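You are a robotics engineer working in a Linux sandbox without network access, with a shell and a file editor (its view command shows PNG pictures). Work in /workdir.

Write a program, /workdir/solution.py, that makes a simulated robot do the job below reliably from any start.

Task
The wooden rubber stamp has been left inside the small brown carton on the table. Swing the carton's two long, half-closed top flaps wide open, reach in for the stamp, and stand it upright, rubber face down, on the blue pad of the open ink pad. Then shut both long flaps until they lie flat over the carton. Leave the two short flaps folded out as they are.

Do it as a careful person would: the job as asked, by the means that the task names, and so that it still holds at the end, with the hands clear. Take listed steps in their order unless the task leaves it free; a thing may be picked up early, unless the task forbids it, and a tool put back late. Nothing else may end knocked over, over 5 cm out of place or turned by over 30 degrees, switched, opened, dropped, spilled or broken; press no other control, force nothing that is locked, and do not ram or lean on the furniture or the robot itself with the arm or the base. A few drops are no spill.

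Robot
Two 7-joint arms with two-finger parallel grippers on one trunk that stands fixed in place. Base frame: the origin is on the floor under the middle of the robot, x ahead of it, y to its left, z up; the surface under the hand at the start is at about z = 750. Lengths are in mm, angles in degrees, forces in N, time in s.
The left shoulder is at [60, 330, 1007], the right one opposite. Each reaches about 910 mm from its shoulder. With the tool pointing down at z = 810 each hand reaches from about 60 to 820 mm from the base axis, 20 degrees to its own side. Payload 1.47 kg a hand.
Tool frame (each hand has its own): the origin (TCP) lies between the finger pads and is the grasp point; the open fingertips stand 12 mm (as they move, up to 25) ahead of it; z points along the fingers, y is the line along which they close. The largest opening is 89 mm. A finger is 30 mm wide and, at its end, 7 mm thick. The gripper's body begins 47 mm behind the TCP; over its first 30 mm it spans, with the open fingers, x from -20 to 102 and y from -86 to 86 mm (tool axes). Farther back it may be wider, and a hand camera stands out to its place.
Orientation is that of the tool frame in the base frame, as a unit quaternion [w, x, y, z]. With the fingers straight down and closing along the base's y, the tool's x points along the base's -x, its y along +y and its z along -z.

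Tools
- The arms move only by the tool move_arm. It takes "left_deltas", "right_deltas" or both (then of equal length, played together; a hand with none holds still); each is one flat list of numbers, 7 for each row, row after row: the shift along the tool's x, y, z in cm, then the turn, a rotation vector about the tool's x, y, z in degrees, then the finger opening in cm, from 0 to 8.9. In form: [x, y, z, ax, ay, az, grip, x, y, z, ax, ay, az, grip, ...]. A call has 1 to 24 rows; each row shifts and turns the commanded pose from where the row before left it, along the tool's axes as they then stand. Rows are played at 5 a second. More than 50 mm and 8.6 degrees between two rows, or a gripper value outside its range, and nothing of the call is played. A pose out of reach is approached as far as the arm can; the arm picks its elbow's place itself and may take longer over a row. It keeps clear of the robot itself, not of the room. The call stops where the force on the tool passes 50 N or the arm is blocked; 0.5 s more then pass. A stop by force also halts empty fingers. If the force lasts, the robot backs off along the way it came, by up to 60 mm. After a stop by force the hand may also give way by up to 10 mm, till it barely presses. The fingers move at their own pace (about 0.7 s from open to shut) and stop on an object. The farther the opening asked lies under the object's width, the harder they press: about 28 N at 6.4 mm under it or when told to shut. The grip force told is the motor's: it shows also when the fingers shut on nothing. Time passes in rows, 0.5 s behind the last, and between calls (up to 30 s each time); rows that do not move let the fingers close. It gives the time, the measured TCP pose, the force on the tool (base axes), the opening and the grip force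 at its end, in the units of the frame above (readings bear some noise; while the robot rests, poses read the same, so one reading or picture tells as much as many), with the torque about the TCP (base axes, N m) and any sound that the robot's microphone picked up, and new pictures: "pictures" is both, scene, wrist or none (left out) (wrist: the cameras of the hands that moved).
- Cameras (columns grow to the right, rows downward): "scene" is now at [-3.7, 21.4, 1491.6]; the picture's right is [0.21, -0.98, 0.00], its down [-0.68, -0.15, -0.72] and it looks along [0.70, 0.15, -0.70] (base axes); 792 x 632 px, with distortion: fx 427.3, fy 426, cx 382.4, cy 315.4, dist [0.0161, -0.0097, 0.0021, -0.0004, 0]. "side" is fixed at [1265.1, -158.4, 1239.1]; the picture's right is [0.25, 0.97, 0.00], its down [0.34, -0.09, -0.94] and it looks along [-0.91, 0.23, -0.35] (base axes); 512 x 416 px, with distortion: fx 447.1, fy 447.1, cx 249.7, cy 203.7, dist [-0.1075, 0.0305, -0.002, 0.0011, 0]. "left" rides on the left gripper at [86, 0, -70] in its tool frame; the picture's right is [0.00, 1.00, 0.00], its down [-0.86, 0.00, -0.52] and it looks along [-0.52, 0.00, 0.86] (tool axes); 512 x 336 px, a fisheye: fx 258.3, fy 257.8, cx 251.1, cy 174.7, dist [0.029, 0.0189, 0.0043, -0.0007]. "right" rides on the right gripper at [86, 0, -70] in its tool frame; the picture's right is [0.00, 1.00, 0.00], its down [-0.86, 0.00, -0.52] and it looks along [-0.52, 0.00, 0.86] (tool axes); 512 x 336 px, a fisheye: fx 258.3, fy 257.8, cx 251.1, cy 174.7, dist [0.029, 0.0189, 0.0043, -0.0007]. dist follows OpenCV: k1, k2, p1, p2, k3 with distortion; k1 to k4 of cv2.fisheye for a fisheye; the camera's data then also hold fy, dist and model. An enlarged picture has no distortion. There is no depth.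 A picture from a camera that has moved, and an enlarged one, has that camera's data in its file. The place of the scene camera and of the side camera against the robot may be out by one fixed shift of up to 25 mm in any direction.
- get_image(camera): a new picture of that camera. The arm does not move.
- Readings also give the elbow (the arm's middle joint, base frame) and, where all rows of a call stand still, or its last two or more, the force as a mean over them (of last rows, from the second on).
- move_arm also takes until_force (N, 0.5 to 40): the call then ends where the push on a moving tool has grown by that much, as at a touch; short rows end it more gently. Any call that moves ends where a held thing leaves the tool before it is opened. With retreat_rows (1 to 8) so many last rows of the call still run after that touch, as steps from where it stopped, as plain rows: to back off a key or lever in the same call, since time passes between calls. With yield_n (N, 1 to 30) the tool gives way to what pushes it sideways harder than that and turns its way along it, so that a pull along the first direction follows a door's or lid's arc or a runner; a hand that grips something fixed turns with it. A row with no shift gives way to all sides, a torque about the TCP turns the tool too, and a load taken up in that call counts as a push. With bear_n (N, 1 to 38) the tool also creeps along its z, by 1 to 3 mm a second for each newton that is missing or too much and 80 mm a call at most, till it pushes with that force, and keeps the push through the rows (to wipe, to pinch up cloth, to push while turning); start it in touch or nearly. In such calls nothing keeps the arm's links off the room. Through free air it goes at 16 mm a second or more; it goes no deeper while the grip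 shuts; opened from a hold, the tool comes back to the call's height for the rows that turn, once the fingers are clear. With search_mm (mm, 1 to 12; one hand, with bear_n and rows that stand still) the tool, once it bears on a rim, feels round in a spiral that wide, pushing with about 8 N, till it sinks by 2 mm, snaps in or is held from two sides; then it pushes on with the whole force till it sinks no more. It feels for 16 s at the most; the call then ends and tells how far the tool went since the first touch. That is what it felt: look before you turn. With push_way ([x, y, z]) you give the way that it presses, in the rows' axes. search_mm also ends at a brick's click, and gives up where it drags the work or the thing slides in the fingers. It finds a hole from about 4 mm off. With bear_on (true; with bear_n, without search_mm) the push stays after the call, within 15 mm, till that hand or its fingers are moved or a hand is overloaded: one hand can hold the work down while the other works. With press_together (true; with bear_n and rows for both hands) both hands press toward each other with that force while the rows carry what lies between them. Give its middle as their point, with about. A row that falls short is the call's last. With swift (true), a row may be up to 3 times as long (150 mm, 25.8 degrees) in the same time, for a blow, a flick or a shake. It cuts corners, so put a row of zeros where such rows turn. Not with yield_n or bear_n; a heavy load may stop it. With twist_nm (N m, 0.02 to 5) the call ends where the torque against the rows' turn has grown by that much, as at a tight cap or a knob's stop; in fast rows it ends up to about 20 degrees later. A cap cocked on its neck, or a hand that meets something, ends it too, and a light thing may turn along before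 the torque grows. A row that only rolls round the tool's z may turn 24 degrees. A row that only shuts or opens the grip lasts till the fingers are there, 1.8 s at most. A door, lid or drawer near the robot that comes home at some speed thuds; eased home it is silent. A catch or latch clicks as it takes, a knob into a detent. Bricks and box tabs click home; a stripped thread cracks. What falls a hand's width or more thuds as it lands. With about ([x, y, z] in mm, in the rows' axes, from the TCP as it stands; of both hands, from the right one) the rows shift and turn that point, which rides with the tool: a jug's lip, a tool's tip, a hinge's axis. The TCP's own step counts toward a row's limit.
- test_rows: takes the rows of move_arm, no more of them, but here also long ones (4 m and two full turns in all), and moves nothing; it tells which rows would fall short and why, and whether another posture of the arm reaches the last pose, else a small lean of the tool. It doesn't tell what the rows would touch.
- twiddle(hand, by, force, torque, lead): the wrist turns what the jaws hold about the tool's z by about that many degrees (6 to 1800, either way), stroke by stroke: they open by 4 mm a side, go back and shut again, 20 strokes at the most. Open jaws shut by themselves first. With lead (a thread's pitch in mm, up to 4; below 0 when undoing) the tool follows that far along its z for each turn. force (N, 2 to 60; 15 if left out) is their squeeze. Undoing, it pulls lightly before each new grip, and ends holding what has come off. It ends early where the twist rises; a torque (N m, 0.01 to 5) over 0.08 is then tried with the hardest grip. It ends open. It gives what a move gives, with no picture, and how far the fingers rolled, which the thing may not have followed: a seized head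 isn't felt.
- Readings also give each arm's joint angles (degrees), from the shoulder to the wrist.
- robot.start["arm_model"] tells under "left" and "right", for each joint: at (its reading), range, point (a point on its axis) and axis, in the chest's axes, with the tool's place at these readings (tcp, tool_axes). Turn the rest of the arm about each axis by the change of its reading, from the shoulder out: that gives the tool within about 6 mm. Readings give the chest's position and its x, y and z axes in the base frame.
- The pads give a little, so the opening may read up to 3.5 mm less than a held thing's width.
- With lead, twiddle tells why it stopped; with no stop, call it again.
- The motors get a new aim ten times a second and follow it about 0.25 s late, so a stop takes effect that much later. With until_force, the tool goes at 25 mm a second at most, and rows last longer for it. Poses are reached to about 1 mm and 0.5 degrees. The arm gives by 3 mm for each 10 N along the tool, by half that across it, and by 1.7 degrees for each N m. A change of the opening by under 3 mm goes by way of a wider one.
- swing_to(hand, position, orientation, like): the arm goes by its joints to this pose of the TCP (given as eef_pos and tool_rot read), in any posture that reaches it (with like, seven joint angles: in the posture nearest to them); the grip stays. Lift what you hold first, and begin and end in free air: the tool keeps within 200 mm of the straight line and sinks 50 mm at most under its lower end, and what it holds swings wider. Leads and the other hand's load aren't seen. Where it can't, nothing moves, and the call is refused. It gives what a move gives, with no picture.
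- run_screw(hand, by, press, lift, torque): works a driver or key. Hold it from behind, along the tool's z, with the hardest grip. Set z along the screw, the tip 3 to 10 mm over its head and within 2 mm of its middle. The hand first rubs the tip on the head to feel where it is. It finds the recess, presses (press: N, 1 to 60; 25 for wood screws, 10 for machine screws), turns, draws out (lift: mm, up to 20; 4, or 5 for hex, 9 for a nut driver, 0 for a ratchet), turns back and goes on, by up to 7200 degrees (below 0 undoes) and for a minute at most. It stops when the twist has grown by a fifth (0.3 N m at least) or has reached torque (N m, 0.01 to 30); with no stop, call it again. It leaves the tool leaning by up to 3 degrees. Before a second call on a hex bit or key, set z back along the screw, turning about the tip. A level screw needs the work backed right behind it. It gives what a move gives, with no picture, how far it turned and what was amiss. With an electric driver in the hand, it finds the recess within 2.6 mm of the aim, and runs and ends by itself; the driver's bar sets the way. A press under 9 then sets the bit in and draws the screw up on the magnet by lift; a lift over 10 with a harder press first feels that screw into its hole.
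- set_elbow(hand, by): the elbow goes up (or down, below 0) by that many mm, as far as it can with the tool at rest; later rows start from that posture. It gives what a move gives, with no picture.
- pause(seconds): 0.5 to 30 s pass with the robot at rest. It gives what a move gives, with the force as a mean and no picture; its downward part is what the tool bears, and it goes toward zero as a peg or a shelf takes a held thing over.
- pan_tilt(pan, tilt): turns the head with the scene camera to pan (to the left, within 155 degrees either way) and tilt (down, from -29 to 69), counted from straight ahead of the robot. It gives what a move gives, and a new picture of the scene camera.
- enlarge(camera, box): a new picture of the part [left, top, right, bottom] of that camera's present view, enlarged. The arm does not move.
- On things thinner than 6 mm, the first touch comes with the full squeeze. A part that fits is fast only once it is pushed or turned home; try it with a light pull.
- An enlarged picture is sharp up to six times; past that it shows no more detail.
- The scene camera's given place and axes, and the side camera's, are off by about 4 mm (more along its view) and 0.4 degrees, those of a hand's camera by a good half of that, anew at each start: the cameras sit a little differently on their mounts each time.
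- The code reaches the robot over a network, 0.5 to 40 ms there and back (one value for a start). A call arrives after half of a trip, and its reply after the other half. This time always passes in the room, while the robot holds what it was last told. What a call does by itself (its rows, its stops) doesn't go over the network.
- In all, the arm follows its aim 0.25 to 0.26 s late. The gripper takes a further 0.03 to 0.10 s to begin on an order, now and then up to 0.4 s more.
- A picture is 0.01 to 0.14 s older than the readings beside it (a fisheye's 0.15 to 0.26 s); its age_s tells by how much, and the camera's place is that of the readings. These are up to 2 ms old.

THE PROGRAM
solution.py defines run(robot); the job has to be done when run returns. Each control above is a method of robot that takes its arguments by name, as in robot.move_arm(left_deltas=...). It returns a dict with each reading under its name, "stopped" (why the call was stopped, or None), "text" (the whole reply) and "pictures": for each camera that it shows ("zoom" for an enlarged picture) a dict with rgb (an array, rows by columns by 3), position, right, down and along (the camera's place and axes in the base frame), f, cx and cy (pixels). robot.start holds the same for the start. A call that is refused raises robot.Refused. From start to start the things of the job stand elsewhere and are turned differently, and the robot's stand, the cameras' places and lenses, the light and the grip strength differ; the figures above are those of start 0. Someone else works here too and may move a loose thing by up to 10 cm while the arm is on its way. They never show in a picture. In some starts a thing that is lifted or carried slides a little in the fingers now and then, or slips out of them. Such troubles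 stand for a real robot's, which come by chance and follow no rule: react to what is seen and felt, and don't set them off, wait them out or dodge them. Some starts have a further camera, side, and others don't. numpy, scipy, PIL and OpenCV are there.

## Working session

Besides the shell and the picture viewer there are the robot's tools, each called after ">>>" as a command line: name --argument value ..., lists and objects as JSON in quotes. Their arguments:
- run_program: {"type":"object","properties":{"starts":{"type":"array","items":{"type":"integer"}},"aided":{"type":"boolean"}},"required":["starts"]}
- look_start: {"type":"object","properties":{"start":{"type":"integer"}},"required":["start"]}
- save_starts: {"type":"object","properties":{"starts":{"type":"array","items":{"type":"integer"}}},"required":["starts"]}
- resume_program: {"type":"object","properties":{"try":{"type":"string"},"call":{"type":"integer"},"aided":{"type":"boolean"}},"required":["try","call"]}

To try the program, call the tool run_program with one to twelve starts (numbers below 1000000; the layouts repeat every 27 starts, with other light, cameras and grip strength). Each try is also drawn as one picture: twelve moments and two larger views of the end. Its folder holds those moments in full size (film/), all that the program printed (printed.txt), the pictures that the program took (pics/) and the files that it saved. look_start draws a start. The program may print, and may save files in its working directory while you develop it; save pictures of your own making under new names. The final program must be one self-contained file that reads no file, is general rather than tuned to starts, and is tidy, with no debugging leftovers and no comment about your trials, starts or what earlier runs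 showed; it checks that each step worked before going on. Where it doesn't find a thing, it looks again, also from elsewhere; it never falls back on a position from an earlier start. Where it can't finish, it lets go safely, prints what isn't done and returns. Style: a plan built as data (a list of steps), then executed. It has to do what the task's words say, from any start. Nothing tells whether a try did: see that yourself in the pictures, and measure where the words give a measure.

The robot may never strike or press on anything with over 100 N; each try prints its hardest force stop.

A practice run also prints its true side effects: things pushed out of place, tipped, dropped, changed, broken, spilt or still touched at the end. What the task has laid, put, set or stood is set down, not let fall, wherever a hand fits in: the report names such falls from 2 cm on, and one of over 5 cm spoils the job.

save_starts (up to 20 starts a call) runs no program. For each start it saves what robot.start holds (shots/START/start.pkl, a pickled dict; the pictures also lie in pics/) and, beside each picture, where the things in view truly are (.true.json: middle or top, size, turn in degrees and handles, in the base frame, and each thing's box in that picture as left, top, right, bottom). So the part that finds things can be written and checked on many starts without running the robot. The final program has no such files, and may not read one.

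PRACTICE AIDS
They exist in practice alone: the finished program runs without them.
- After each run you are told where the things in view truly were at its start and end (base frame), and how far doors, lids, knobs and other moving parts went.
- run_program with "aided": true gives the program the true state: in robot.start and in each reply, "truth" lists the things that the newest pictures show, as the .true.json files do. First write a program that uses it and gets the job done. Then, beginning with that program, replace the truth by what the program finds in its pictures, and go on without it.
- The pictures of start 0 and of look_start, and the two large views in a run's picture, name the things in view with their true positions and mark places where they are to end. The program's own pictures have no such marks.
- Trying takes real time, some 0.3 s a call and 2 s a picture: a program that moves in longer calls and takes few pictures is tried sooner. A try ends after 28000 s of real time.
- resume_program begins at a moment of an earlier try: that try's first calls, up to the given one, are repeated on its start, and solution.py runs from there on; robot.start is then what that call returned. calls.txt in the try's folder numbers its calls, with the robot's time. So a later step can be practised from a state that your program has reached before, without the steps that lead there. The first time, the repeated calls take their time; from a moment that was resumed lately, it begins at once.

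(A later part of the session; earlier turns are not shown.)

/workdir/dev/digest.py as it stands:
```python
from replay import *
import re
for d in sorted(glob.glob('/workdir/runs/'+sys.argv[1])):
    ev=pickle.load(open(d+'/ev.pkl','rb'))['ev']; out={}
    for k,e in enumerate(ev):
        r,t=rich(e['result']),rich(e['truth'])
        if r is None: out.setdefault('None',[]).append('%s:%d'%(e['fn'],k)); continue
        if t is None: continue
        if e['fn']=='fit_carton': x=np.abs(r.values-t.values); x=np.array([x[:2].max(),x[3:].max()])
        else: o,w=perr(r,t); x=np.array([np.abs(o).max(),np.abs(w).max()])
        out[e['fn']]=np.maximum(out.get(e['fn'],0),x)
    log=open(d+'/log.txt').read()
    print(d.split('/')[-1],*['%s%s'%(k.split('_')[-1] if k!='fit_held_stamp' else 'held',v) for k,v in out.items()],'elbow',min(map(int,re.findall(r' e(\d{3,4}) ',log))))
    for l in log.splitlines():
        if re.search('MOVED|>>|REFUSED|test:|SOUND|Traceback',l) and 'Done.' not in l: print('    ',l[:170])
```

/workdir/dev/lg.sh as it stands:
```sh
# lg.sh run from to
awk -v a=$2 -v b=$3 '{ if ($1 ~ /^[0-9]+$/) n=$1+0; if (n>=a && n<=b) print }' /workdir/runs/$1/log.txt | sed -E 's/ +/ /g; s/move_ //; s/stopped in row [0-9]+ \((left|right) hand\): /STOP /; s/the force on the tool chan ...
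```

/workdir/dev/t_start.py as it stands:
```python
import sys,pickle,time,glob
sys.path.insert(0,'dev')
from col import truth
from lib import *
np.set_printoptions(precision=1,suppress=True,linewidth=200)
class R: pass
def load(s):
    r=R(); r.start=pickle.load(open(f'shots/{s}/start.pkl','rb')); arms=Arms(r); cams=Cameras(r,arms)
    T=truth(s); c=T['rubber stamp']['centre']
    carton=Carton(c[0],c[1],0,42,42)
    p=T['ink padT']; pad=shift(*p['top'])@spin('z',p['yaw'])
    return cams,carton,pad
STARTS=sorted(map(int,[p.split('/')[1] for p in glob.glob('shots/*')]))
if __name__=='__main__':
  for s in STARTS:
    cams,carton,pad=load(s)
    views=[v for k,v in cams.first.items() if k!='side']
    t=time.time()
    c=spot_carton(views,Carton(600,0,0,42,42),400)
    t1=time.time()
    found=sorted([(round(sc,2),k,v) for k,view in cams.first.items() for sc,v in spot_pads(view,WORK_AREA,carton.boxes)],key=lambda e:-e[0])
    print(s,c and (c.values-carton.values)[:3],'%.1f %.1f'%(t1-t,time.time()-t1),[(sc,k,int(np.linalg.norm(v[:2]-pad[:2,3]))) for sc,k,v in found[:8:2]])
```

```bash
cd /workdir; python3 dev/digest.py '025*'; grep END runs/025_*/log.txt | cut -c1-250; bash dev/lg.sh 025_start169257 66 130 220
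```

```text
025_start130889 carton[2.8 3.9] pad[2.5 1. ] stamp[1.3 0.5] stamp[1.2 2.6] held[1.5 1.7] elbow 1141
     >> stand the stamp on the ink pad: the hand fell short of its aim
025_start169257 carton[ 35.8 139. ] pad[1.9 1.4] stamp[407.8 120.1] stamp[0.5 0.5] held[7.3 5.2] None['fit_pad:12', 'fit_pad:17', 'fit_carton:24'] elbow 1138
       MOVED small carton back flap [650.0, 50.0, 880.0] [651.0, 45.0, 880.0] None None since 72
     >> stand the stamp on the ink pad: the ink pad isn't seen where it was
     >> stand the stamp on the ink pad: the stamp has slid in the fingers
       MOVED small carton back flap [651.0, 45.0, 880.0] [645.0, 57.0, 855.0] None None since 88
       MOVED small carton back flap [645.0, 57.0, 855.0] [645.0, 69.0, 838.0] None None since 90
       MOVED small carton back flap [645.0, 69.0, 838.0] [646.0, 75.0, 829.0] None None since 91
       MOVED rubber stamp [685.0, 165.0, 805.0] [679.0, 159.0, 800.0] -90.0 0 since 138
       MOVED small carton back flap [646.0, 75.0, 829.0] [634.0, -33.0, 880.0] None None since 138
025_start269638 carton[4.2 4. ] pad[1.4 1. ] stamp[1.4 0.5] stamp[1.1 1.3] held[3.9 1.3] elbow 1133
025_start575709 carton[3.7 3.3] pad[6.  2.1] stamp[2.1 0.6] stamp[0.9 0.6] held[2.9 3.1] elbow 1167
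025_start649772 carton[7.7 3.6] pad[3.2 0.5] stamp[3.  0.8] stamp[6.2 6.4] held[5.4 2.3] elbow 1170
025_start88136 carton[5.2 3.7] pad[2.5 2.7] stamp[0.8 0.8] stamp[0.4 0.6] held[2.2 3.1] elbow 1174
runs/025_start130889/log.txt:END 243.6 [ 600. -139.    0.   -0.   -0.] {'name': 'rubber stamp', 'centre': [773.0, 171.0, 800.0], 'size': [62.0, 32.0, 72.0], 'yaw': -31.0, 'tilt': 0, 'foot_top_z': [764.0, 836.0], 'handles': [[773.0, 171.0, 820.0]], 'n
runs/025_start169257/log.txt:END 549.2 [ 625.1 -120.4   -6.3   -0.    -0. ] {'name': 'rubber stamp', 'centre': [679.0, 159.0, 800.0], 'size': [62.0, 32.0, 72.0], 'yaw': -90.0, 'tilt': 0, 'foot_top_z': [764.0, 836.0], 'handles': [[679.0, 159.0, 820.0]
runs/025_start269638/log.txt:END 325.7 [650. -89.   0.  -0.  -0.] {'name': 'rubber stamp', 'centre': [584.0, 72.0, 800.0], 'size': [62.0, 32.0, 72.0], 'yaw': 163.0, 'tilt': 0, 'foot_top_z': [764.0, 836.0], 'handles': [[584.0, 72.0, 820.0]], 'n': 176}
runs/025_start575709/log.txt:END 310.0 [650. -90.   0.  -0.  -0.] {'name': 'rubber stamp', 'centre': [632.0, 96.0, 800.0], 'size': [62.0, 32.0, 72.0], 'yaw': -85.0, 'tilt': 0, 'foot_top_z': [764.0, 836.0], 'handles': [[632.0, 96.0, 820.0]], 'n': 172}
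runs/025_start649772/log.txt:END 240.8 [650. -90.   0.  -0.  -0.] {'name': 'rubber stamp', 'centre': [636.0, 151.0, 800.0], 'size': [62.0, 32.0, 72.0], 'yaw': -168.0, 'tilt': 0, 'foot_top_z': [764.0, 836.0], 'handles': [[636.0, 151.0, 820.0]], 'n': 1
runs/025_start88136/log.txt:END 241.5 [650. -89.   0.  -0.  -0.] {'name': 'rubber stamp', 'centre': [706.0, 378.0, 800.0], 'size': [62.0, 32.0, 72.0], 'yaw': -90.0, 'tilt': 0, 'foot_top_z': [764.0, 836.0], 'handles': [[706.0, 378.0, 820.0]], 'n': 148
 66 104s l [650 -37 860] h-89 t14 w48.1 F0.4 J [ 8 50 32 71 -14 57 -55] e1163 
 track_stamp 10 err [0.4 0.3 0. ] [ 0. 0. -0.3] 0.5s
 68 108s l [651 -38 817] h-89 t14 w48.1 F0.7 J [ 8 54 31 72 -14 52 -54] e1146 knob[0.5 0.9 7. ] ax[ 26. 0. -97.] tilt 0
 69 109s l [651 -38 817] h-89 t14 w31.2 F0.9 J [ 8 54 31 72 -14 52 -54] e1146 knob[ 0.5 -0.1 7.2] ax[ 26. -5. -96.] tilt 1
 70 112s l [650 -37 964] h-89 t14 w31.2 F0.5 J [ 10 46 33 59 -11 71 -54] e1179 knob[-0.2 -0.3 7.3] ax[ 26. -0. -97.] tilt 1
 72 114s l [684 167 981] h-84 t15 w31.2 F1.1 J [-14 36 35 73 -6 71 -68] e1219 knob[-0.3 -0.4 6.6] ax[ 22. -5. -98.] tilt 1
 73 119s l [682 165 876] h-83 t15 w31.2 F1.5 J [-14 40 33 85 -7 55 -69] e1203 knob[ 0.6 -0.2 7.2] ax[ 27. -5. -96.] tilt 1
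 MOVED small carton back flap [650.0, 50.0, 880.0] [651.0, 45.0, 880.0] None None since 72
 fit_held_stamp 11 err [ 2.9 -4.7 -0. ] [ 3.4 -5.2 -0.6] 1.7s
 fit_pad 12 err None 0.3s
 75 123s l [684 164 981] h-84 t14 w31.2 F1.5 J [-12 36 34 72 -6 71 -68] e1219 knob[0.3 0.3 7.3] ax[ 25. 1. -97.] tilt 1
>> stand the stamp on the ink pad: the ink pad isn't seen where it was
 77 126s l [644 228 937] h-60 t43 w31.2 F1.3 J [-43 20 48 116 42 34 -92] e1271 knob[ 0.2 -0.2 6.6] ax[ 26. -5. -96.] tilt 28
 fit_pad 13 err [-1.4 1.4 0. ] [0. 0. 1.4] 0.3s
 80 128s l [681 165 981] h-93 t10 w31.2 F0.1 J [-10 39 34 67 -11 77 -73] e1210 knob[0.5 0.2 7.3] ax[ 27. 0. -96.] tilt 6
 81 133s l [682 165 877] h-92 t9 w31.2 F0.6 J [-11 42 32 80 -12 62 -73] e1197 knob[ 0. -0.6 7.3] ax[ 27. -5. -96.] tilt 6
 fit_held_stamp 14 err [ 3.6 7.3 -3.2] [ 4.3 4. -0.4] 1.9s
 83 137s l [682 166 981] h-93 t10 w31.2 F0.6 J [-10 38 33 67 -10 77 -74] e1208 knob[0.3 0.2 7.1] ax[ 28. 0. -96.] tilt 5
>> stand the stamp on the ink pad: the stamp has slid in the fingers
 85 141s l [612 198 937] h-30 t43 w31.2 F0.7 J [-28 7 45 131 64 5 -77] e1293 knob[ 0.3 -0.6 7.3] ax[ 27. -2. -96.] tilt 28
 fit_pad 15 err [ 0.7 -0.3 0. ] [0. 0. 0.7] 0.3s
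 88 145s l [685 163 985] h-84 t19 w31.2 F0.7 J [-14 36 34 73 0 70 -69] e1217 knob[ 0.5 -0.1 7. ] ax[ 29. -3. -96.] tilt 4
 89 150s l [684 160 880] h-83 t19 w31.2 F1.2 J [-16 40 34 84 -3 55 -71] e1198 knob[ 0.6 -0.2 7. ] ax[ 29. -4. -96.] tilt 4
 MOVED small carton back flap [651.0, 45.0, 880.0] [645.0, 57.0, 855.0] None None since 88
 fit_held_stamp 16 err [ 3.5 -0. -5.1] [ 4.4 -3.6 -0.7] 1.1s
 fit_pad 17 err None 0.3s
 91 153s l [684 161 852] h-85 t13 w31.2 F0.5 J [-10 44 30 80 -9 59 -67] e1185 knob[ 1. -0.5 7.4] ax[ 28. -5. -96.] tilt 4
 MOVED small carton back flap [645.0, 57.0, 855.0] [645.0, 69.0, 838.0] None None since 90
 92 155s l [684 161 838] h-85 t13 w31.2 F0.7 J [-10 45 30 81 -9 57 -68] e1183 STOP force
 MOVED small carton back flap [645.0, 69.0, 838.0] [646.0, 75.0, 829.0] None None since 91
 93 156s l [684 161 839] h-85 t13 w52.4 F0.5 J [-10 45 30 82 -9 56 -68] e1184 knob[-9.5 -5.2 11.9] ax[ 10. -12. -99.] tilt 11
 94 158s l [683 161 986] h-84 t19 w52.4 F0.4 J [-15 36 35 73 -2 70 -69] e1220 
 96 161s l [651 181 979] h-30 t31 w52.4 F0.5 J [-17 10 30 117 11 25 -27] e1288 
 97 162s l [651 181 979] h-30 t31 w88.6 F0.6 J [-17 10 30 117 11 25 -27] e1288 
 find_stamp 18 err [45.7 40.4 29.6] [ 19.1 120.1 -1.2] q0.23 3.5s
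 100 168s l [690 190 973] h-29 t30 w88.6 F0.7 J [-14 18 27 108 4 27 -24] e1273 
 find_stamp 19 err [-44.8 -29.2 29.6] [-69.4 -80.6 -49.8] q0.24 3.5s
 103 173s l [ 645 218 1020] h-30 t43 w88.6 F1.1 J [-29 2 39 123 42 19 -56] e1300 
 find_stamp 20 err [ 2.5 -25.9 29.6] [ 4.1 -103.7 -9.6] q0.20 3.7s
 106 179s l [ 696 163 1044] h0 t19 w88.6 F0.6 J [ -5 24 27 82 -19 59 26] e1257 
 find_stamp 21 err [20.2 40.5 29.6] [ -5.3 118.1 17.8] q0.27 3.7s
 109 185s l [670 173 975] h0 t31 w88.6 F0.6 J [ -6 14 23 111 -28 28 37] e1281 
 find_stamp 22 err [45. 39.3 15.6] [ 4. 119.5 10.6] q0.22 3.6s
 112 190s l [ 724 174 1034] h0 t19 w88.6 F0.6 J [ -3 29 25 75 -20 60 24] e1239 
 find_stamp 23 err [ 64.6 -71.2 -5.2] [-57.5 -64.6 65. ] q0.22 3.5s
 115 196s l [ 554 118 1096] h-2 t32 w88.6 F0.5 J [-10 -14 32 121 6 38 22] e1300 
 117 198s r [ 553 -195 1096] h2 t32 w88.6 F0.7 J [ 8 -17 6 126 5 38 14] e1305 
 fit_carton 24 err (None, ([636.1, -14.4, -6.3, 170. , 165.8])) 1.9s
 121 202s l [ 499 302 1096] h0 t31 w88.6 F0.7 J [-10 -31 12 136 8 43 -2] e1282 
 123 204s r [ 504 -298 1095] h0 t31 w88.6 F1.0 J [ 3 -29 2 136 -2 43 6] e1289 
 127 206s l [ 552 188 1100] h-2 t32 w88.6 F0.9 J [ -7 -18 21 125 12 39 11] e1301 
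 129 208s r [ 554 -124 1099] h2 t33 w88.6 F0.8 J [ 7 -13 15 122 0 38 26] e1302 
 fit_carton 25 err (([ -35.8, -5.8, 0.3, -139. , -122.8]), ([636.1, -14.4, -6.3, 170. , 165.8])) 2.0s
```

```bash
cd /workdir; bash dev/lg.sh 025_start169257 0 70 200
```

```text
== find the carton and the ink pad
 1 4s swing l [ 497 300 1108] h0 t30 w88.9 F0.9 J [ 10 -31 -4 134 -7 46 9] e1286 
 2 7s swing r [ 497 -300 1109] h0 t31 w88.9 F1.3 J [ 10 -31 -4 134 -8 46 10] e1284 
 6 10s l [ 553 126 1098] h-2 t32 w88.9 F0.7 J [ 14 -13 8 122 -3 38 28] e1304 
 8 12s r [ 556 -186 1097] h2 t32 w88.9 F0.7 J [ 16 -16 1 125 1 38 19] e1300 
 fit_carton 0 err (([ 1.3, 0.9, -0.4, 0. , -1. ]), ([650., -40., 0., 42., 42.])) 1.8s
 12 18s l [ 647 165 1068] h0 t31 w88.9 F0.5 J [ 11 4 7 107 -16 39 28] e1296 
 fit_pad 1 err [0.7 1.9 0. ] [0. 0. 0.5] 0.3s
== swing both long flaps wide open
 16 21s l [ 552 113 1099] h-2 t32 w88.9 F0.9 J [ 14 -12 10 121 -4 39 30] e1303 
 fit_carton 2 err (([ 1.8, 0.9, 0.1, 0. , -1. ]), ([650., -40., 0., 42., 42.])) 1.8s
 19 25s l [ 552 113 1098] h-2 t32 w0.0 F0.5 J [ 14 -12 10 121 -4 39 30] e1303 
 21 27s r [ 551 -308 1096] h2 t32 w88.9 F1.5 J [ 14 -21 -12 129 7 40 -1] e1298 
 23 29s l [ 613 -35 1004] h0 t25 w0.0 F0.9 J [ 24 23 17 89 -28 52 53] e1255 
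 fit_carton 3 err (([ 1.1, 0.9, 0.4, 0. , -1. ]), ([650., -40., 0., 42., 42.])) 1.5s
 26 34s l [641 -40 938] h0 t25 w0.0 F0.4 J [ 25 31 14 87 -31 46 55] e1232 
 27 43s l [642 125 937] h0 t24 w0.0 F0.9 J [ 9 16 13 110 -23 33 38] e1271 
 28 44s l [641 126 928] h0 t25 w0.0 F1.3 J [ 9 17 12 111 -24 31 39] e1271 
 29 45s l [611 127 991] h0 t25 w0.0 F0.9 J [ 8 7 15 113 -18 38 35] e1291 
 31 47s l [ 553 117 1098] h-2 t32 w0.0 F0.5 J [ 9 -12 14 121 -2 38 28] e1303 
 32 49s l [ 553 117 1098] h-2 t32 w88.9 F0.4 J [ 9 -12 14 121 -2 38 28] e1303 
 34 50s r [ 552 -196 1097] h2 t32 w88.9 F0.4 J [ 14 -17 0 126 2 38 17] e1302 
 fit_carton 4 err (([ 0.4, 0.2, -0.3, 0.4, -3.9]), ([650. , -40. , 0. , 166.6, 41.9])) 2.1s
 37 55s r [ 552 -196 1097] h2 t32 w0.2 F1.3 J [ 14 -17 0 126 2 38 16] e1302 
 39 56s l [ 552 232 1097] h-2 t32 w88.9 F0.8 J [ 8 -19 2 127 7 39 9] e1301 
 41 58s r [623 -40 996] h0 t14 w0.2 F0.2 J [ 22 22 10 88 -13 58 37] e1257 
 fit_carton 5 err (([ 4. , -0.6, 0.7, 0.4, -3.9]), ([650. , -40. , 0. , 166.6, 41.9])) 1.4s
 44 64s r [642 -36 932] h0 t14 w0.2 F0.6 J [ 22 28 9 89 -15 51 37] e1242 
 45 72s r [ 639 -201 935] h0 t15 w0.2 F1.6 J [ 8 16 6 108 -8 43 19] e1277 
 46 73s r [ 640 -207 928] h0 t14 w0.2 F0.3 J [ 8 16 6 108 -8 42 18] e1274 
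 47 74s r [ 622 -208 996] h0 t14 w0.2 F0.9 J [ 7 9 6 106 -6 51 17] e1287 
 49 76s l [ 552 117 1099] h-2 t32 w88.9 F1.8 J [ 9 -12 15 121 -1 38 28] e1305 
 51 78s r [ 554 -196 1096] h2 t32 w0.2 F0.8 J [ 8 -17 6 126 5 38 15] e1301 
 52 80s r [ 553 -196 1096] h2 t33 w88.6 F1.0 J [ 8 -17 6 127 5 37 15] e1303 
 fit_carton 6 err (([ 1.6, 0.5, -0.2, 0.3, 2.3]), ([650. , -40. , 0. , 166.7, 165.7])) 1.8s
== stand the stamp on the ink pad
 56 84s r [ 556 -294 1098] h2 t32 w88.6 F0.1 J [ 7 -19 -5 127 10 40 -1] e1299 
 58 86s l [620 -19 964] h-29 t31 w88.9 F1.1 J [ 15 19 18 106 -16 25 13] e1265 
 find_stamp 7 err [0.7 2. 0. ] [0. 0. 0.5] q0.40 4.6s
 61 96s l [652 -37 966] h-89 t15 w88.9 F0.4 J [ 9 47 34 59 -12 72 -54] e1178 
 62 98s l [651 -37 966] h-89 t15 w48.1 F0.4 J [ 9 47 34 59 -12 72 -54] e1178 
 fit_carton 8 err (([0.3, 3.4, 0.2, 0.3, 2.3]), ([650. , -40. , 0. , 166.7, 165.7])) 1.4s
 track_stamp 9 err [0.4 0.5 0. ] [0. 0. 0.5] 0.4s
 66 104s l [650 -37 860] h-89 t14 w48.1 F0.4 J [ 8 50 32 71 -14 57 -55] e1163 
 track_stamp 10 err [0.4 0.3 0. ] [ 0. 0. -0.3] 0.5s
 68 108s l [651 -38 817] h-89 t14 w48.1 F0.7 J [ 8 54 31 72 -14 52 -54] e1146 knob[0.5 0.9 7. ] ax[ 26. 0. -97.] tilt 0
 69 109s l [651 -38 817] h-89 t14 w31.2 F0.9 J [ 8 54 31 72 -14 52 -54] e1146 knob[ 0.5 -0.1 7.2] ax[ 26. -5. -96.] tilt 1
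 70 112s l [650 -37 964] h-89 t14 w31.2 F0.5 J [ 10 46 33 59 -11 71 -54] e1179 knob[-0.2 -0.3 7.3] ax[ 26. -0. -97.] tilt 1
```

```bash
cd /workdir; cat dev/src/1_shapes.py; ls runs/025_start169257 runs/025_start169257/film; cat dev/lg.sh
```

```text
"""Open the carton, stand its rubber stamp on the ink pad, and shut the carton again.

Lengths are in mm and angles in degrees. A pose is a 4 x 4 matrix in the base frame. A box is
the 4 x 4 matrix that maps the cube [-1, 1]^3 onto it. The plan is the list PLAN at the end.
"""
from contextlib import contextmanager, suppress
from dataclasses import dataclass, replace
from functools import cached_property, partial
from itertools import chain, dropwhile, product
from operator import itemgetter
from typing import Callable

import cv2
import numpy as np
from scipy import ndimage
from scipy.spatial.transform import Rotation


class Snag(Exception):
    """An attempt went wrong in a way that a fresh look and another attempt may mend."""


# ---------------------------------------------------------------------------------------------
# Geometry

def grid(*ranges):
    """All combinations of one value from each range, one to a row."""
    return np.array(list(product(*ranges)), float)


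UP = np.array([0.0, 0.0, 1.0])
CORNERS = grid((-1, 1), (-1, 1), (-1, 1))
NO_BOXES = np.zeros((0, 4, 4))


def spin(axis, angle):
    """The poses that are turned by the given angles about a coordinate axis."""
    angle = np.radians(np.asarray(angle, float))
    i, j = {"x": (1, 2), "y": (2, 0), "z": (0, 1)}[axis]
    poses = np.tile(np.eye(4), angle.shape + (1, 1))
    poses[..., i, i] = poses[..., j, j] = np.cos(angle)
    poses[..., j, i] = np.sin(angle)
    poses[..., i, j] = -np.sin(angle)
    return poses


def shift(x, y, z):
    """The poses that are shifted by the given lengths."""
    offset = np.stack(np.broadcast_arrays(x, y, z), -1)
    poses = np.tile(np.eye(4), offset.shape[:-1] + (1, 1))
    poses[..., :3, 3] = offset
    return poses


def place_of(poses):
    return poses[..., :3, 3]


def moved(poses, offset):
    """The poses shifted along the base axes."""
    return shift(*np.moveaxis(np.asarray(offset, float), -1, 0)) @ poses


def carry(poses, points):
    """The points (n, 3), given in each of the poses' own axes, in the base frame."""
    return points @ np.swapaxes(poses[..., :3, :3], -1, -2) + poses[..., None, :3, 3]


def within(frame, points, half):
    """Which points lie over the rectangle with these half sizes in the frame's x and y."""
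    return (np.abs(carry(np.linalg.inv(frame), points)[..., :2]) < half).all(-1)


def unit(vectors):
    return vectors / np.maximum(np.linalg.norm(vectors, axis=-1, keepdims=True), 1e-9)


def heading_of(vectors):
    return np.degrees(np.arctan2(vectors[..., 1], vectors[..., 0]))


def wrap(angle, period=360.0):
    return (angle + period / 2) % period - period / 2


def difference(a, b):
    """The shift (base axes) and the turn (a's axes) that lead from pose a to pose b."""
    turn = Rotation.from_matrix(a[:3, :3].T @ b[:3, :3]).as_rotvec(degrees=True)
    return place_of(b) - place_of(a), turn


def differ(a, b, length, angle):
    """Whether two poses lie farther apart than that length or that angle."""
    offset, turn = difference(a, b)
    return np.linalg.norm(offset) > length or np.linalg.norm(turn) > angle


def subdivide(path, stride, twist):
    """The poses along a path, after its first, no more than stride and twist apart."""
    poses = []
    for a, b in zip(path, path[1:]):
        offset, turn = difference(a, b)
        count = max(1, int(np.ceil(max(np.linalg.norm(offset) / stride,
                                       np.linalg.norm(turn) / twist))))
        for share in np.arange(1, count + 1) / count:
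            pose = moved(a, offset * share)
            pose[:3, :3] = a[:3, :3] @ Rotation.from_rotvec(turn * share, degrees=True).as_matrix()
            poses.append(pose)
    return np.array(poses)


def box(xs, ys, zs):
    """The box with these limits along the three axes."""
    limits = np.array([xs, ys, zs], float)
    return shift(*limits.mean(1)) @ np.diag([*np.ptp(limits, axis=1) / 2, 1.0])


def separation(a, b):
    """How far apart two equally long lists of boxes are at least; negative where they overlap."""
    edges_a, edges_b = np.swapaxes(a[:, :3, :3], 1, 2), np.swapaxes(b[:, :3, :3], 1, 2)
    crossed = np.cross(unit(edges_a)[:, :, None], unit(edges_b)[:, None]).reshape(-1, 9, 3)
    crossed = np.where(np.linalg.norm(crossed, axis=-1, keepdims=True) < 1e-3, UP, crossed)
    axes = unit(np.concatenate([edges_a, edges_b, crossed], 1))
    between = np.abs(axes @ (place_of(a) - place_of(b))[..., None])[..., 0]
    spans = np.abs(axes @ a[:, :3, :3]).sum(-1) + np.abs(axes @ b[:, :3, :3]).sum(-1)
    return (between - spans).max(1)


# ---------------------------------------------------------------------------------------------
# The shapes of the things and of the hand

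TABLE = 750.0
LEFT, RIGHT = 1, -1
HANDS = {LEFT: "left", RIGHT: "right"}

CARTON_LENGTH, CARTON_WIDTH, CARTON_HEIGHT, CARD = 250.0, 180.0, 130.0, 4.0
FLAP_DEPTH, SHORT_FLAP_DEPTH, FLAP_LIMIT = 88.0, 80.0, 170.0
CARTON_HALF = np.array([CARTON_LENGTH, CARTON_WIDTH]) / 2
RIM = TABLE + CARTON_HEIGHT
LONG_FLAP = box((-CARTON_LENGTH / 2, CARTON_LENGTH / 2), (-FLAP_DEPTH, 0), (0, CARD))
# Where the long flaps, and all four flaps, stand in the list of a carton's boxes.
FLAP_INDEX = {LEFT: -2, RIGHT: -1}
ALL_FLAPS = [-2, -1, 3, 6]

# The stamp's own axes: the origin in the middle of the rubber face, x along it, z up the handle.
STAMP_BLOCK = box((-30.5, 30.5), (-14.5, 14.5), (4, 17.5))
STAMP_FACE = box((-28.5, 28.5), (-12.5, 12.5), (0, 4))
KNOB_HEIGHT, KNOB_RADIUS, KNOB_TAPER = 56.0, 15.5, 0.39
NECK_HEIGHT, NECK_RADIUS = 34.0, 7.8
STAMP_BOXES = np.array([STAMP_BLOCK, STAMP_FACE, box((-14, 14), (-14, 14), (17, 71))])
POSTURES = {
    "upright": np.eye(4),
    "on its side": shift(0, 0, 15) @ spin("x", 89),
    "on its end": shift(0, 0, 35.8) @ spin("y", 112),
}

# The ink pad's own axes: the origin in the middle of the blue top, x along it.
PAD_HALF = np.array([50.0, 31.0])
PAD_TOP = TABLE + 14.0
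PAD_CASE = box((-55, 55), (-36, 36), (TABLE - PAD_TOP, 0))


def knob_of(stamp):
    return place_of(stamp @ shift(0, 0, KNOB_HEIGHT))


def middle_of(stamp):
    return place_of(stamp @ shift(0, 0, 30))


def hinge_frame(side):
    """A long flap's hinge in the carton's axes, with x along it and y pointing outward."""
    return spin("z", 90 - 90 * side) @ shift(0, CARTON_WIDTH / 2, CARTON_HEIGHT)


def carton_body():
    """The floor, the walls and the folded-out short flaps in the carton's axes."""
    u, v = CARTON_LENGTH / 2, CARTON_WIDTH / 2
    long_wall = box((-u, u), (v - CARD, v), (0, CARTON_HEIGHT))
    short_wall = box((u - CARD, u), (-v, v), (0, CARTON_HEIGHT - 5))
    short_flap = (shift(u, 0, CARTON_HEIGHT - 5) @ spin("y", FLAP_LIMIT)
                  @ box((-SHORT_FLAP_DEPTH, 0), (CARD - v, v - CARD), (0, CARD)))
    half = np.array([long_wall, short_wall, short_flap])
    return np.array([box((-u, u), (-v, v), (0, CARD)), *half, *spin("z", 180) @ half])


CARTON_BODY = carton_body()


def carton_frames(values):
    """The axes of body, left flap and right flap, for rows of x, y, yaw and the flaps' angles."""
    x, y, yaw, left, right = np.moveaxis(np.asarray(values, float), -1, 0)
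    frame = shift(x, y, TABLE) @ spin("z", yaw)
    return frame, *(frame @ hinge_frame(side) @ spin("x", -angle)
                    for side, angle in ((LEFT, left), (RIGHT, right)))


def carton_boxes(values):
    """The boxes of the body, followed by those of the left and the right flap."""
    frame, *flaps = carton_frames(values)
    body = frame[..., None, :, :] @ CARTON_BODY
    return np.concatenate([body, np.stack(flaps, -3) @ LONG_FLAP], -3)


@dataclass(frozen=True)
class Carton:
    """Where the carton stands, and how far its long flaps are open (0 is shut)."""
    x: float
    y: float
    yaw: float
    left: float
    right: float

    @property
    def values(self):
        return np.array([self.x, self.y, self.yaw, self.left, self.right])

    @property
    def frame(self):
        return shift(self.x, self.y, TABLE) @ spin("z", self.yaw)

    @property
    def boxes(self):
        return carton_boxes(self.values)

    @property
    def grounds(self):
        """The floor and the open flaps, as rectangles (frame, half sizes) that can bear a thing."""
        grounds = [(self.frame @ shift(0, 0, CARD), CARTON_HALF)]
        for slab in self.boxes[ALL_FLAPS]:
            half = np.linalg.norm(slab[:3, :3], axis=0)
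            underside = slab @ np.diag([*1 / half, 1]) @ spin("x", 180) @ shift(0, 0, half[2])
            if underside[2, 2] > 0.9:
                grounds.append((underside, half[:2] + KNOB_RADIUS))
        return grounds

    def angle(self, side):
        return getattr(self, HANDS[side])

    def with_angle(self, side, angle):
        return replace(self, **{HANDS[side]: angle})

    def flap_frame(self, side, angle):
        """Axes in which the flap lies along -y from its hinge, with z out of its outer face."""
        return self.frame @ hinge_frame(side) @ spin("x", -angle)


# The hand's largest opening, and how many of its boxes are the pads and the fingers.
WIDEST, FINGER_BOXES = 89.0, 4


def hand_boxes(opening):
    """The hand in the tool's axes: pads and fingers first, then linkage, body, camera, wrist."""
    def at_opening(values):
        return np.interp(opening, (0, 35, 55, WIDEST), values)

    inner, tip = opening / 2, at_opening((25, 25, 22.5, 12))
    knuckle_y, knuckle_z = at_opening((52, 68, 76, 87)), at_opening((-38, -47, -54, -68))
    halves = [box((-16, 16), (inner, inner + 7), (tip - 41, tip)),
              box((-11, 11), (inner + 6, inner + 14), (tip - 41, tip - 10)),
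              box((-14, 14), (inner, (inner + 16 + knuckle_y) / 2), (-60, tip - 42)),
              box((-8, 8), (inner, knuckle_y), (-95, (tip - 46 + knuckle_z) / 2))]
    return np.array([*(spin("z", turn) @ half for half in halves for turn in (0, 180)),
                     box((-23, 30), (-53, 53), (-85, -47)),
                     box((-39, 39), (-53, 53), (-160, -85)),
                     box((-57, -33), (-14, 14), (-121, -82)),
                     box((30, 85), (-7, 7), (-130, -88)),
                     box((72, 111), (-15, 15), (-101, -66)),
                     box((-48, 48), (-48, 48), (-295, -160))])


def tool_turn(heading, tilt):
    """The tool leaning from straight down toward a heading; above 0 the camera is on top."""
    return spin("z", heading) @ spin("y", -np.asarray(tilt, float)) @ spin("x", 180)


runs/025_start169257:
calls.txt
ev.pkl
film
film.png
log.txt
pics
printed.txt
solution.py

runs/025_start169257/film:
00_0s.png
01_34s.png
02_64s.png
03_93s.png
04_119s.png
05_150s.png
06_188s.png
07_235s.png
08_294s.png
09_370s.png
10_461s.png
11_549s.png
# lg.sh run from to
awk -v a=$2 -v b=$3 '{ if ($1 ~ /^[0-9]+$/) n=$1+0; if (n>=a && n<=b) print }' /workdir/runs/$1/log.txt | sed -E 's/ +/ /g; s/move_ //; s/stopped in row [0-9]+ \((left|right) hand\): /STOP /; s/the force on the tool changed.*/force/; s/array//g' | cut -c1-${4:-150}
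```

View /workdir/runs/025_start169257/film/04_119s.png

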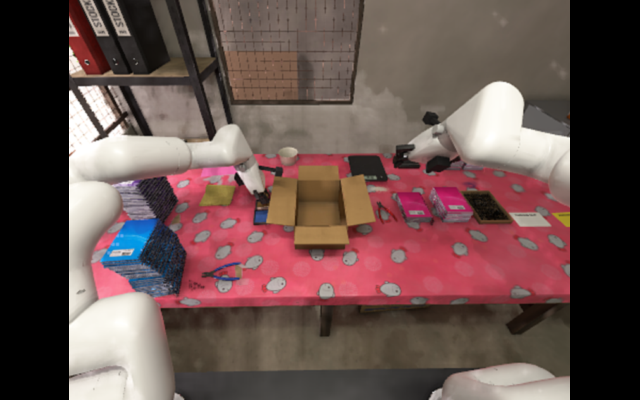

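View /workdir/runs/025_start169257/film/05_150s.png

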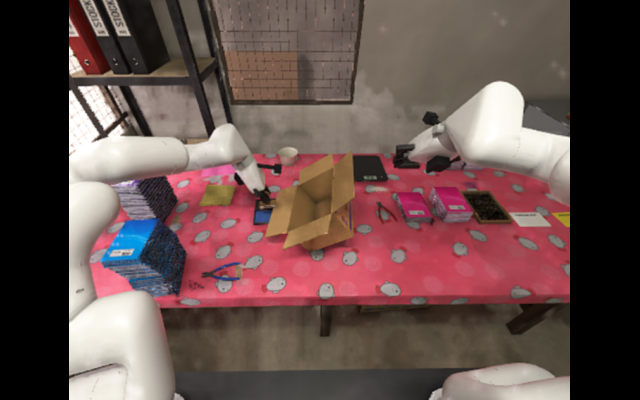

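```bash
cd /workdir; cat dev/aid.py; cat dev/t_show.py; cat dev/t_feas.py | head -60
```

```text
# ---- development aid (never part of the final program)
import pickle, time, traceback
np.set_printoptions(precision=1, suppress=True, linewidth=250)
_LOG = open('log.txt', 'w'); _EV = []; _T = {}; _S = {'n': 0, 'clock': 0, 'moves': []}
def _say(*a): print(*a, file=_LOG, flush=True)
def _note(d):
    for t in d.get('truth') or []:
        _T[t['name'] + ('T' if 'top' in t else '')] = dict(t, n=_S['n'])
    if 'clock' in d: _S['clock'] = d['clock']
    if 'left_eef_pos' in d: _S['last'] = d
def _tcarton():
    if 'small carton back flap' not in _T or 'small carton front flap' not in _T: return None
    b, f = _T['small carton back flap'], _T['small carton front flap']
    k = b if b['n'] >= f['n'] else f; s = 1 if k is b else -1
    ax = np.array(k['axis']); yaw = wrap(heading_of(ax), 180)
    c = np.array(k['pivot']) - s * 90 * spin('z', yaw)[:3, 1]
    return Carton(c[0], c[1], yaw, b['now'], f['now'])
def _tpad():
    if 'ink padT' not in _T: return None
    return shift(*_T['ink padT']['top']) @ spin('z', _T['ink padT']['yaw'])
def _tstamp():
    t = _T.get('rubber stamp')
    if not t: return None
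    k = np.array(t['handles'][0]); z = unit(k - np.array(t['centre']))
    if t.get('tilt', 0) < 1: z = UP
    x = spin('z', t['yaw'])[:3, 0]; x = unit(x - (x @ z) * z)
    p = shift(*(k - KNOB_HEIGHT * z)); p[:3, :3] = np.column_stack([x, np.cross(z, x), z]); return p
def _desc(t):
    a = t[:3, 2]; return '%s h%d t%d' % (t[:3, 3].round().astype(int), heading_of(t[:3, 0] + a), np.degrees(np.arccos(-a[2].clip(-1, 1))))
class _Proxy:
    def __init__(s, r): s._r = r; s.start = r.start; s.Refused = r.Refused; _note(r.start)
    def __getattr__(s, name):
        def call(**kw):
            before = {k: v for k, v in _T.items()}
            try: d = getattr(s._r, name)(**kw)
            except s._r.Refused as e: _say('  REFUSED', name, e); raise
            _S['n'] += 1; _note(d)
            if name == 'test_rows':
                if 'short' in d['text']: _say('  test:', d['text'][:200])
            elif 'left_eef_pos' in d:
                h = kw.get('hand') or ('left' if 'left_deltas' in kw else 'right')
                w, x, y, z = d[h + '_tool_rot']; p = shift(*d[h + '_eef_pos']); p[:3, :3] = Rotation.from_quat([x, y, z, w]).as_matrix()
                extra = ''
                st = _T.get('rubber stamp')
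                if st and st['n'] == _S['n'] and np.linalg.norm(np.array(st['handles'][0]) - p[:3, 3]) < 30:
                    l = np.linalg.inv(p) @ _tstamp(); extra = ' knob%s ax%s tilt %s' % (knob_of(l), (l[:3, 2] * 100).round(), st.get('tilt'))
                snd = [l for l in d['text'].splitlines() if 'sound' in l or 'heard' in l]
                _say(' ', _S['n'], '%.0fs' % d['clock'], name[:5], h[0], _desc(p), 'w%.1f' % d[h + '_gripper_width'], 'F%.1f' % np.linalg.norm(d[h + '_ft_force']),
                     'J', np.round(d[h + '_joint angles']).astype(int), 'e%d' % d[h + '_elbow'][2], (d['stopped'] or '')[:90] + extra, *snd)
            for k in ('rubber stamp', 'ink padT', 'small carton back flap'):
                key = {'rubber stamp': 'centre', 'ink padT': 'top'}.get(k, 'pivot')
                if k in before and np.linalg.norm(np.subtract(before[k][key], _T[k][key])) > 4 and not (k == 'rubber stamp' and _S.get('job') and _S['job'].holder):
                    _say('  MOVED', k, before[k][key], _T[k][key], _T[k].get('yaw'), _T[k].get('tilt'), 'since', before[k]['n'])
            return d
        return call
def _plain(a):
    if isinstance(a, View):
        pic = dict(a.picture); pic['rgb'] = cv2.imencode('.png', pic['rgb'])[1]
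        return {'view': pic, 'fg': a.foreground}
    if isinstance(a, Carton): return {'carton': a.values}
    if isinstance(a, (list, tuple)): return [_plain(x) for x in a]
    return a
def _perr(r, t):
    if r is None or t is None: return 'None' if r is None else 'no truth'
    o = min((difference(t, r @ spin('z', a)) for a in (0, 180)), key=lambda e: np.linalg.norm(e[1]))
    return '%s %s' % o
def _wrap(name, truth):
    real = globals()[name]
    def f(*a):
        t0 = time.process_time(); r = r0 = real(*a); t = truth(); dt = time.process_time() - t0
        q = ''
        if name == 'find_stamp': q, r = 'q%.2f' % r0[0], r0[1]
        _EV.append({'fn': name, 'n': _S['n'], 'args': _plain(a), 'result': _plain(r), 'truth': _plain(t), 'raw': dict(_T)})
        if name == 'fit_carton': err = (r and t and r.values - t.values, t and t.values) if t else r and r.values
        else: err = _perr(r, t) if t is not None else (None if r is None else _desc(r))
        _say(' ', name, len(_EV) - 1, 'err', err, q, '%.1fs' % dt)
        return r0
    globals()[name] = f
_wrap('fit_carton', _tcarton); _wrap('fit_pad', _tpad); _wrap('find_stamp', _tstamp); _wrap('track_stamp', _tstamp); _wrap('fit_held_stamp', _tstamp)
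_print = print
def print(*a, **k):
    if 'file' in k: return _print(*a, **k)
    _say('>>', *a); _print(*a)
_carry_out, _run = carry_out, run
def carry_out(step, job, **a):
    _S['job'] = job; _say('==', step.goal); return _carry_out(step, job, **a)
def run(robot):
    try: _run(_Proxy(robot))
    except Exception:
        _say(traceback.format_exc()); _print(traceback.format_exc()[-600:])
    finally:
        job = _S.get('job')
        pickle.dump({'ev': _EV, 'tops': job and job.heights.tops, 'bare': job and job.heights.bare}, open('ev.pkl', 'wb'))
        c = _tcarton(); _say('END', _S['clock'], c and c.values, _T.get('rubber stamp'), _T.get('ink padT'), 'cpu %.0f' % time.process_time(), 'rss', __import__('resource').getrusage(0).ru_maxrss >> 10)
from replay import *
ims=[]
for tag in sys.argv[1:]:
    e=event(tag); a=rich(e['args']); v=a[0]
    items=[(StampModel(e['result']),np.zeros(6),(0,0,255),a[-1])] if e['result'] is not None else []
    im=draw(v,items,tag,gain=1.3); p=v.project(knob_of(e['truth'])); cv2.drawMarker(im,tuple(int(x) for x in p),(0,255,0),0,6)
    print(tag,v.size,'%.2f px/mm'%v.scale_at(knob_of(e['truth'])),'dist %d'%np.linalg.norm(v.eye-knob_of(e['truth'])))
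    ims.append(cv2.resize(im,(480,int(480*im.shape[0]/im.shape[1])),interpolation=cv2.INTER_AREA))
cv2.imwrite('/workdir/dev/t.png',tile(ims,4))
from t_start import *
rng=np.random.default_rng(1)
def desc(t):
    a=t[:3,2]; return 'h%d t%d%s'%(heading_of(t[:3,0]+a),np.degrees(np.arccos(-a[2])),'' if t[2,0]>=0 else 'b')
def chain_(route,stamp):
    out=[]
    for k in range(4):
        side,tool,way=route.take(stamp)
        stamp,way2=route.put(side,np.linalg.inv(tool)@stamp)
        if stamp[2,3]>760 and stamp[2,2]>.9 and within(pad,place_of(stamp)[None],PAD_HALF).all(): return k+1
    return 9
def overlaps(stamp,boxes,m=0):
    a=np.repeat(stamp@STAMP_BOXES,len(boxes),0); b=np.tile(boxes,(3,1,1)); return separation(a,b).min()<m
print(len(HOLDS))
mode=sys.argv[1]
for s in list(map(int,sys.argv[2:])):
    cams,carton,pad=load(s)
    views=[v for k,v in cams.first.items() if k!='side']
    hm=HeightMap(); hm.carve(views,carton,pad); carton=replace(carton,left=167,right=167)
    room=Room(np.concatenate([carton.boxes,[pad@PAD_CASE]]),hm)
    t=time.time(); route=Route(pad,hm.free_spots(carton,pad),room); route.take(carton.frame@shift(0,0,4)@spin("z",-90)); t1=time.time(); route.detours
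    print(s,'pad',pad[:2,3],'spot',np.array(route.spots).tolist(),'t %.1f %.1f'%(t1-t,time.time()-t1),'onward',np.isfinite(route.detours[1]).reshape(3,8,3).sum(1).tolist(),flush=True)
    for name,post in POSTURES.items():
        res=[];bad=[]
        while len(res)<25:
            if mode=='in': p=carton.frame@shift(rng.normal(0,30),rng.normal(0,22),4)
            elif mode=='any': p=carton.frame@shift(rng.uniform(-100,100),rng.uniform(-70,70),4)
            else:
                u=rng.uniform(0,1); c=np.array([carton.x,carton.y])*(1-u)+u*pad[:2,3]+rng.normal(0,35,2); p=shift(*c,TABLE)
                if within(carton.frame,place_of(p)[None],CARTON_HALF).all(): continue
            st=p@spin('z',rng.uniform(0,360))@post; st=moved(st,(place_of(p)-middle_of(st))*(1,1,0))
            if overlaps(st,np.concatenate([carton.boxes[1:],[pad@PAD_CASE]])): continue
            try: res.append(chain_(route,st))
            except Snag as e: res.append(0); l=np.linalg.inv(carton.frame)@st; bad.append('(%d %d h%d)'%(*knob_of(l)[:2],heading_of(l[:3,2])))
        print('  ',name,np.bincount(res,minlength=5)[:10],' '.join(bad[:12]),flush=True)
```

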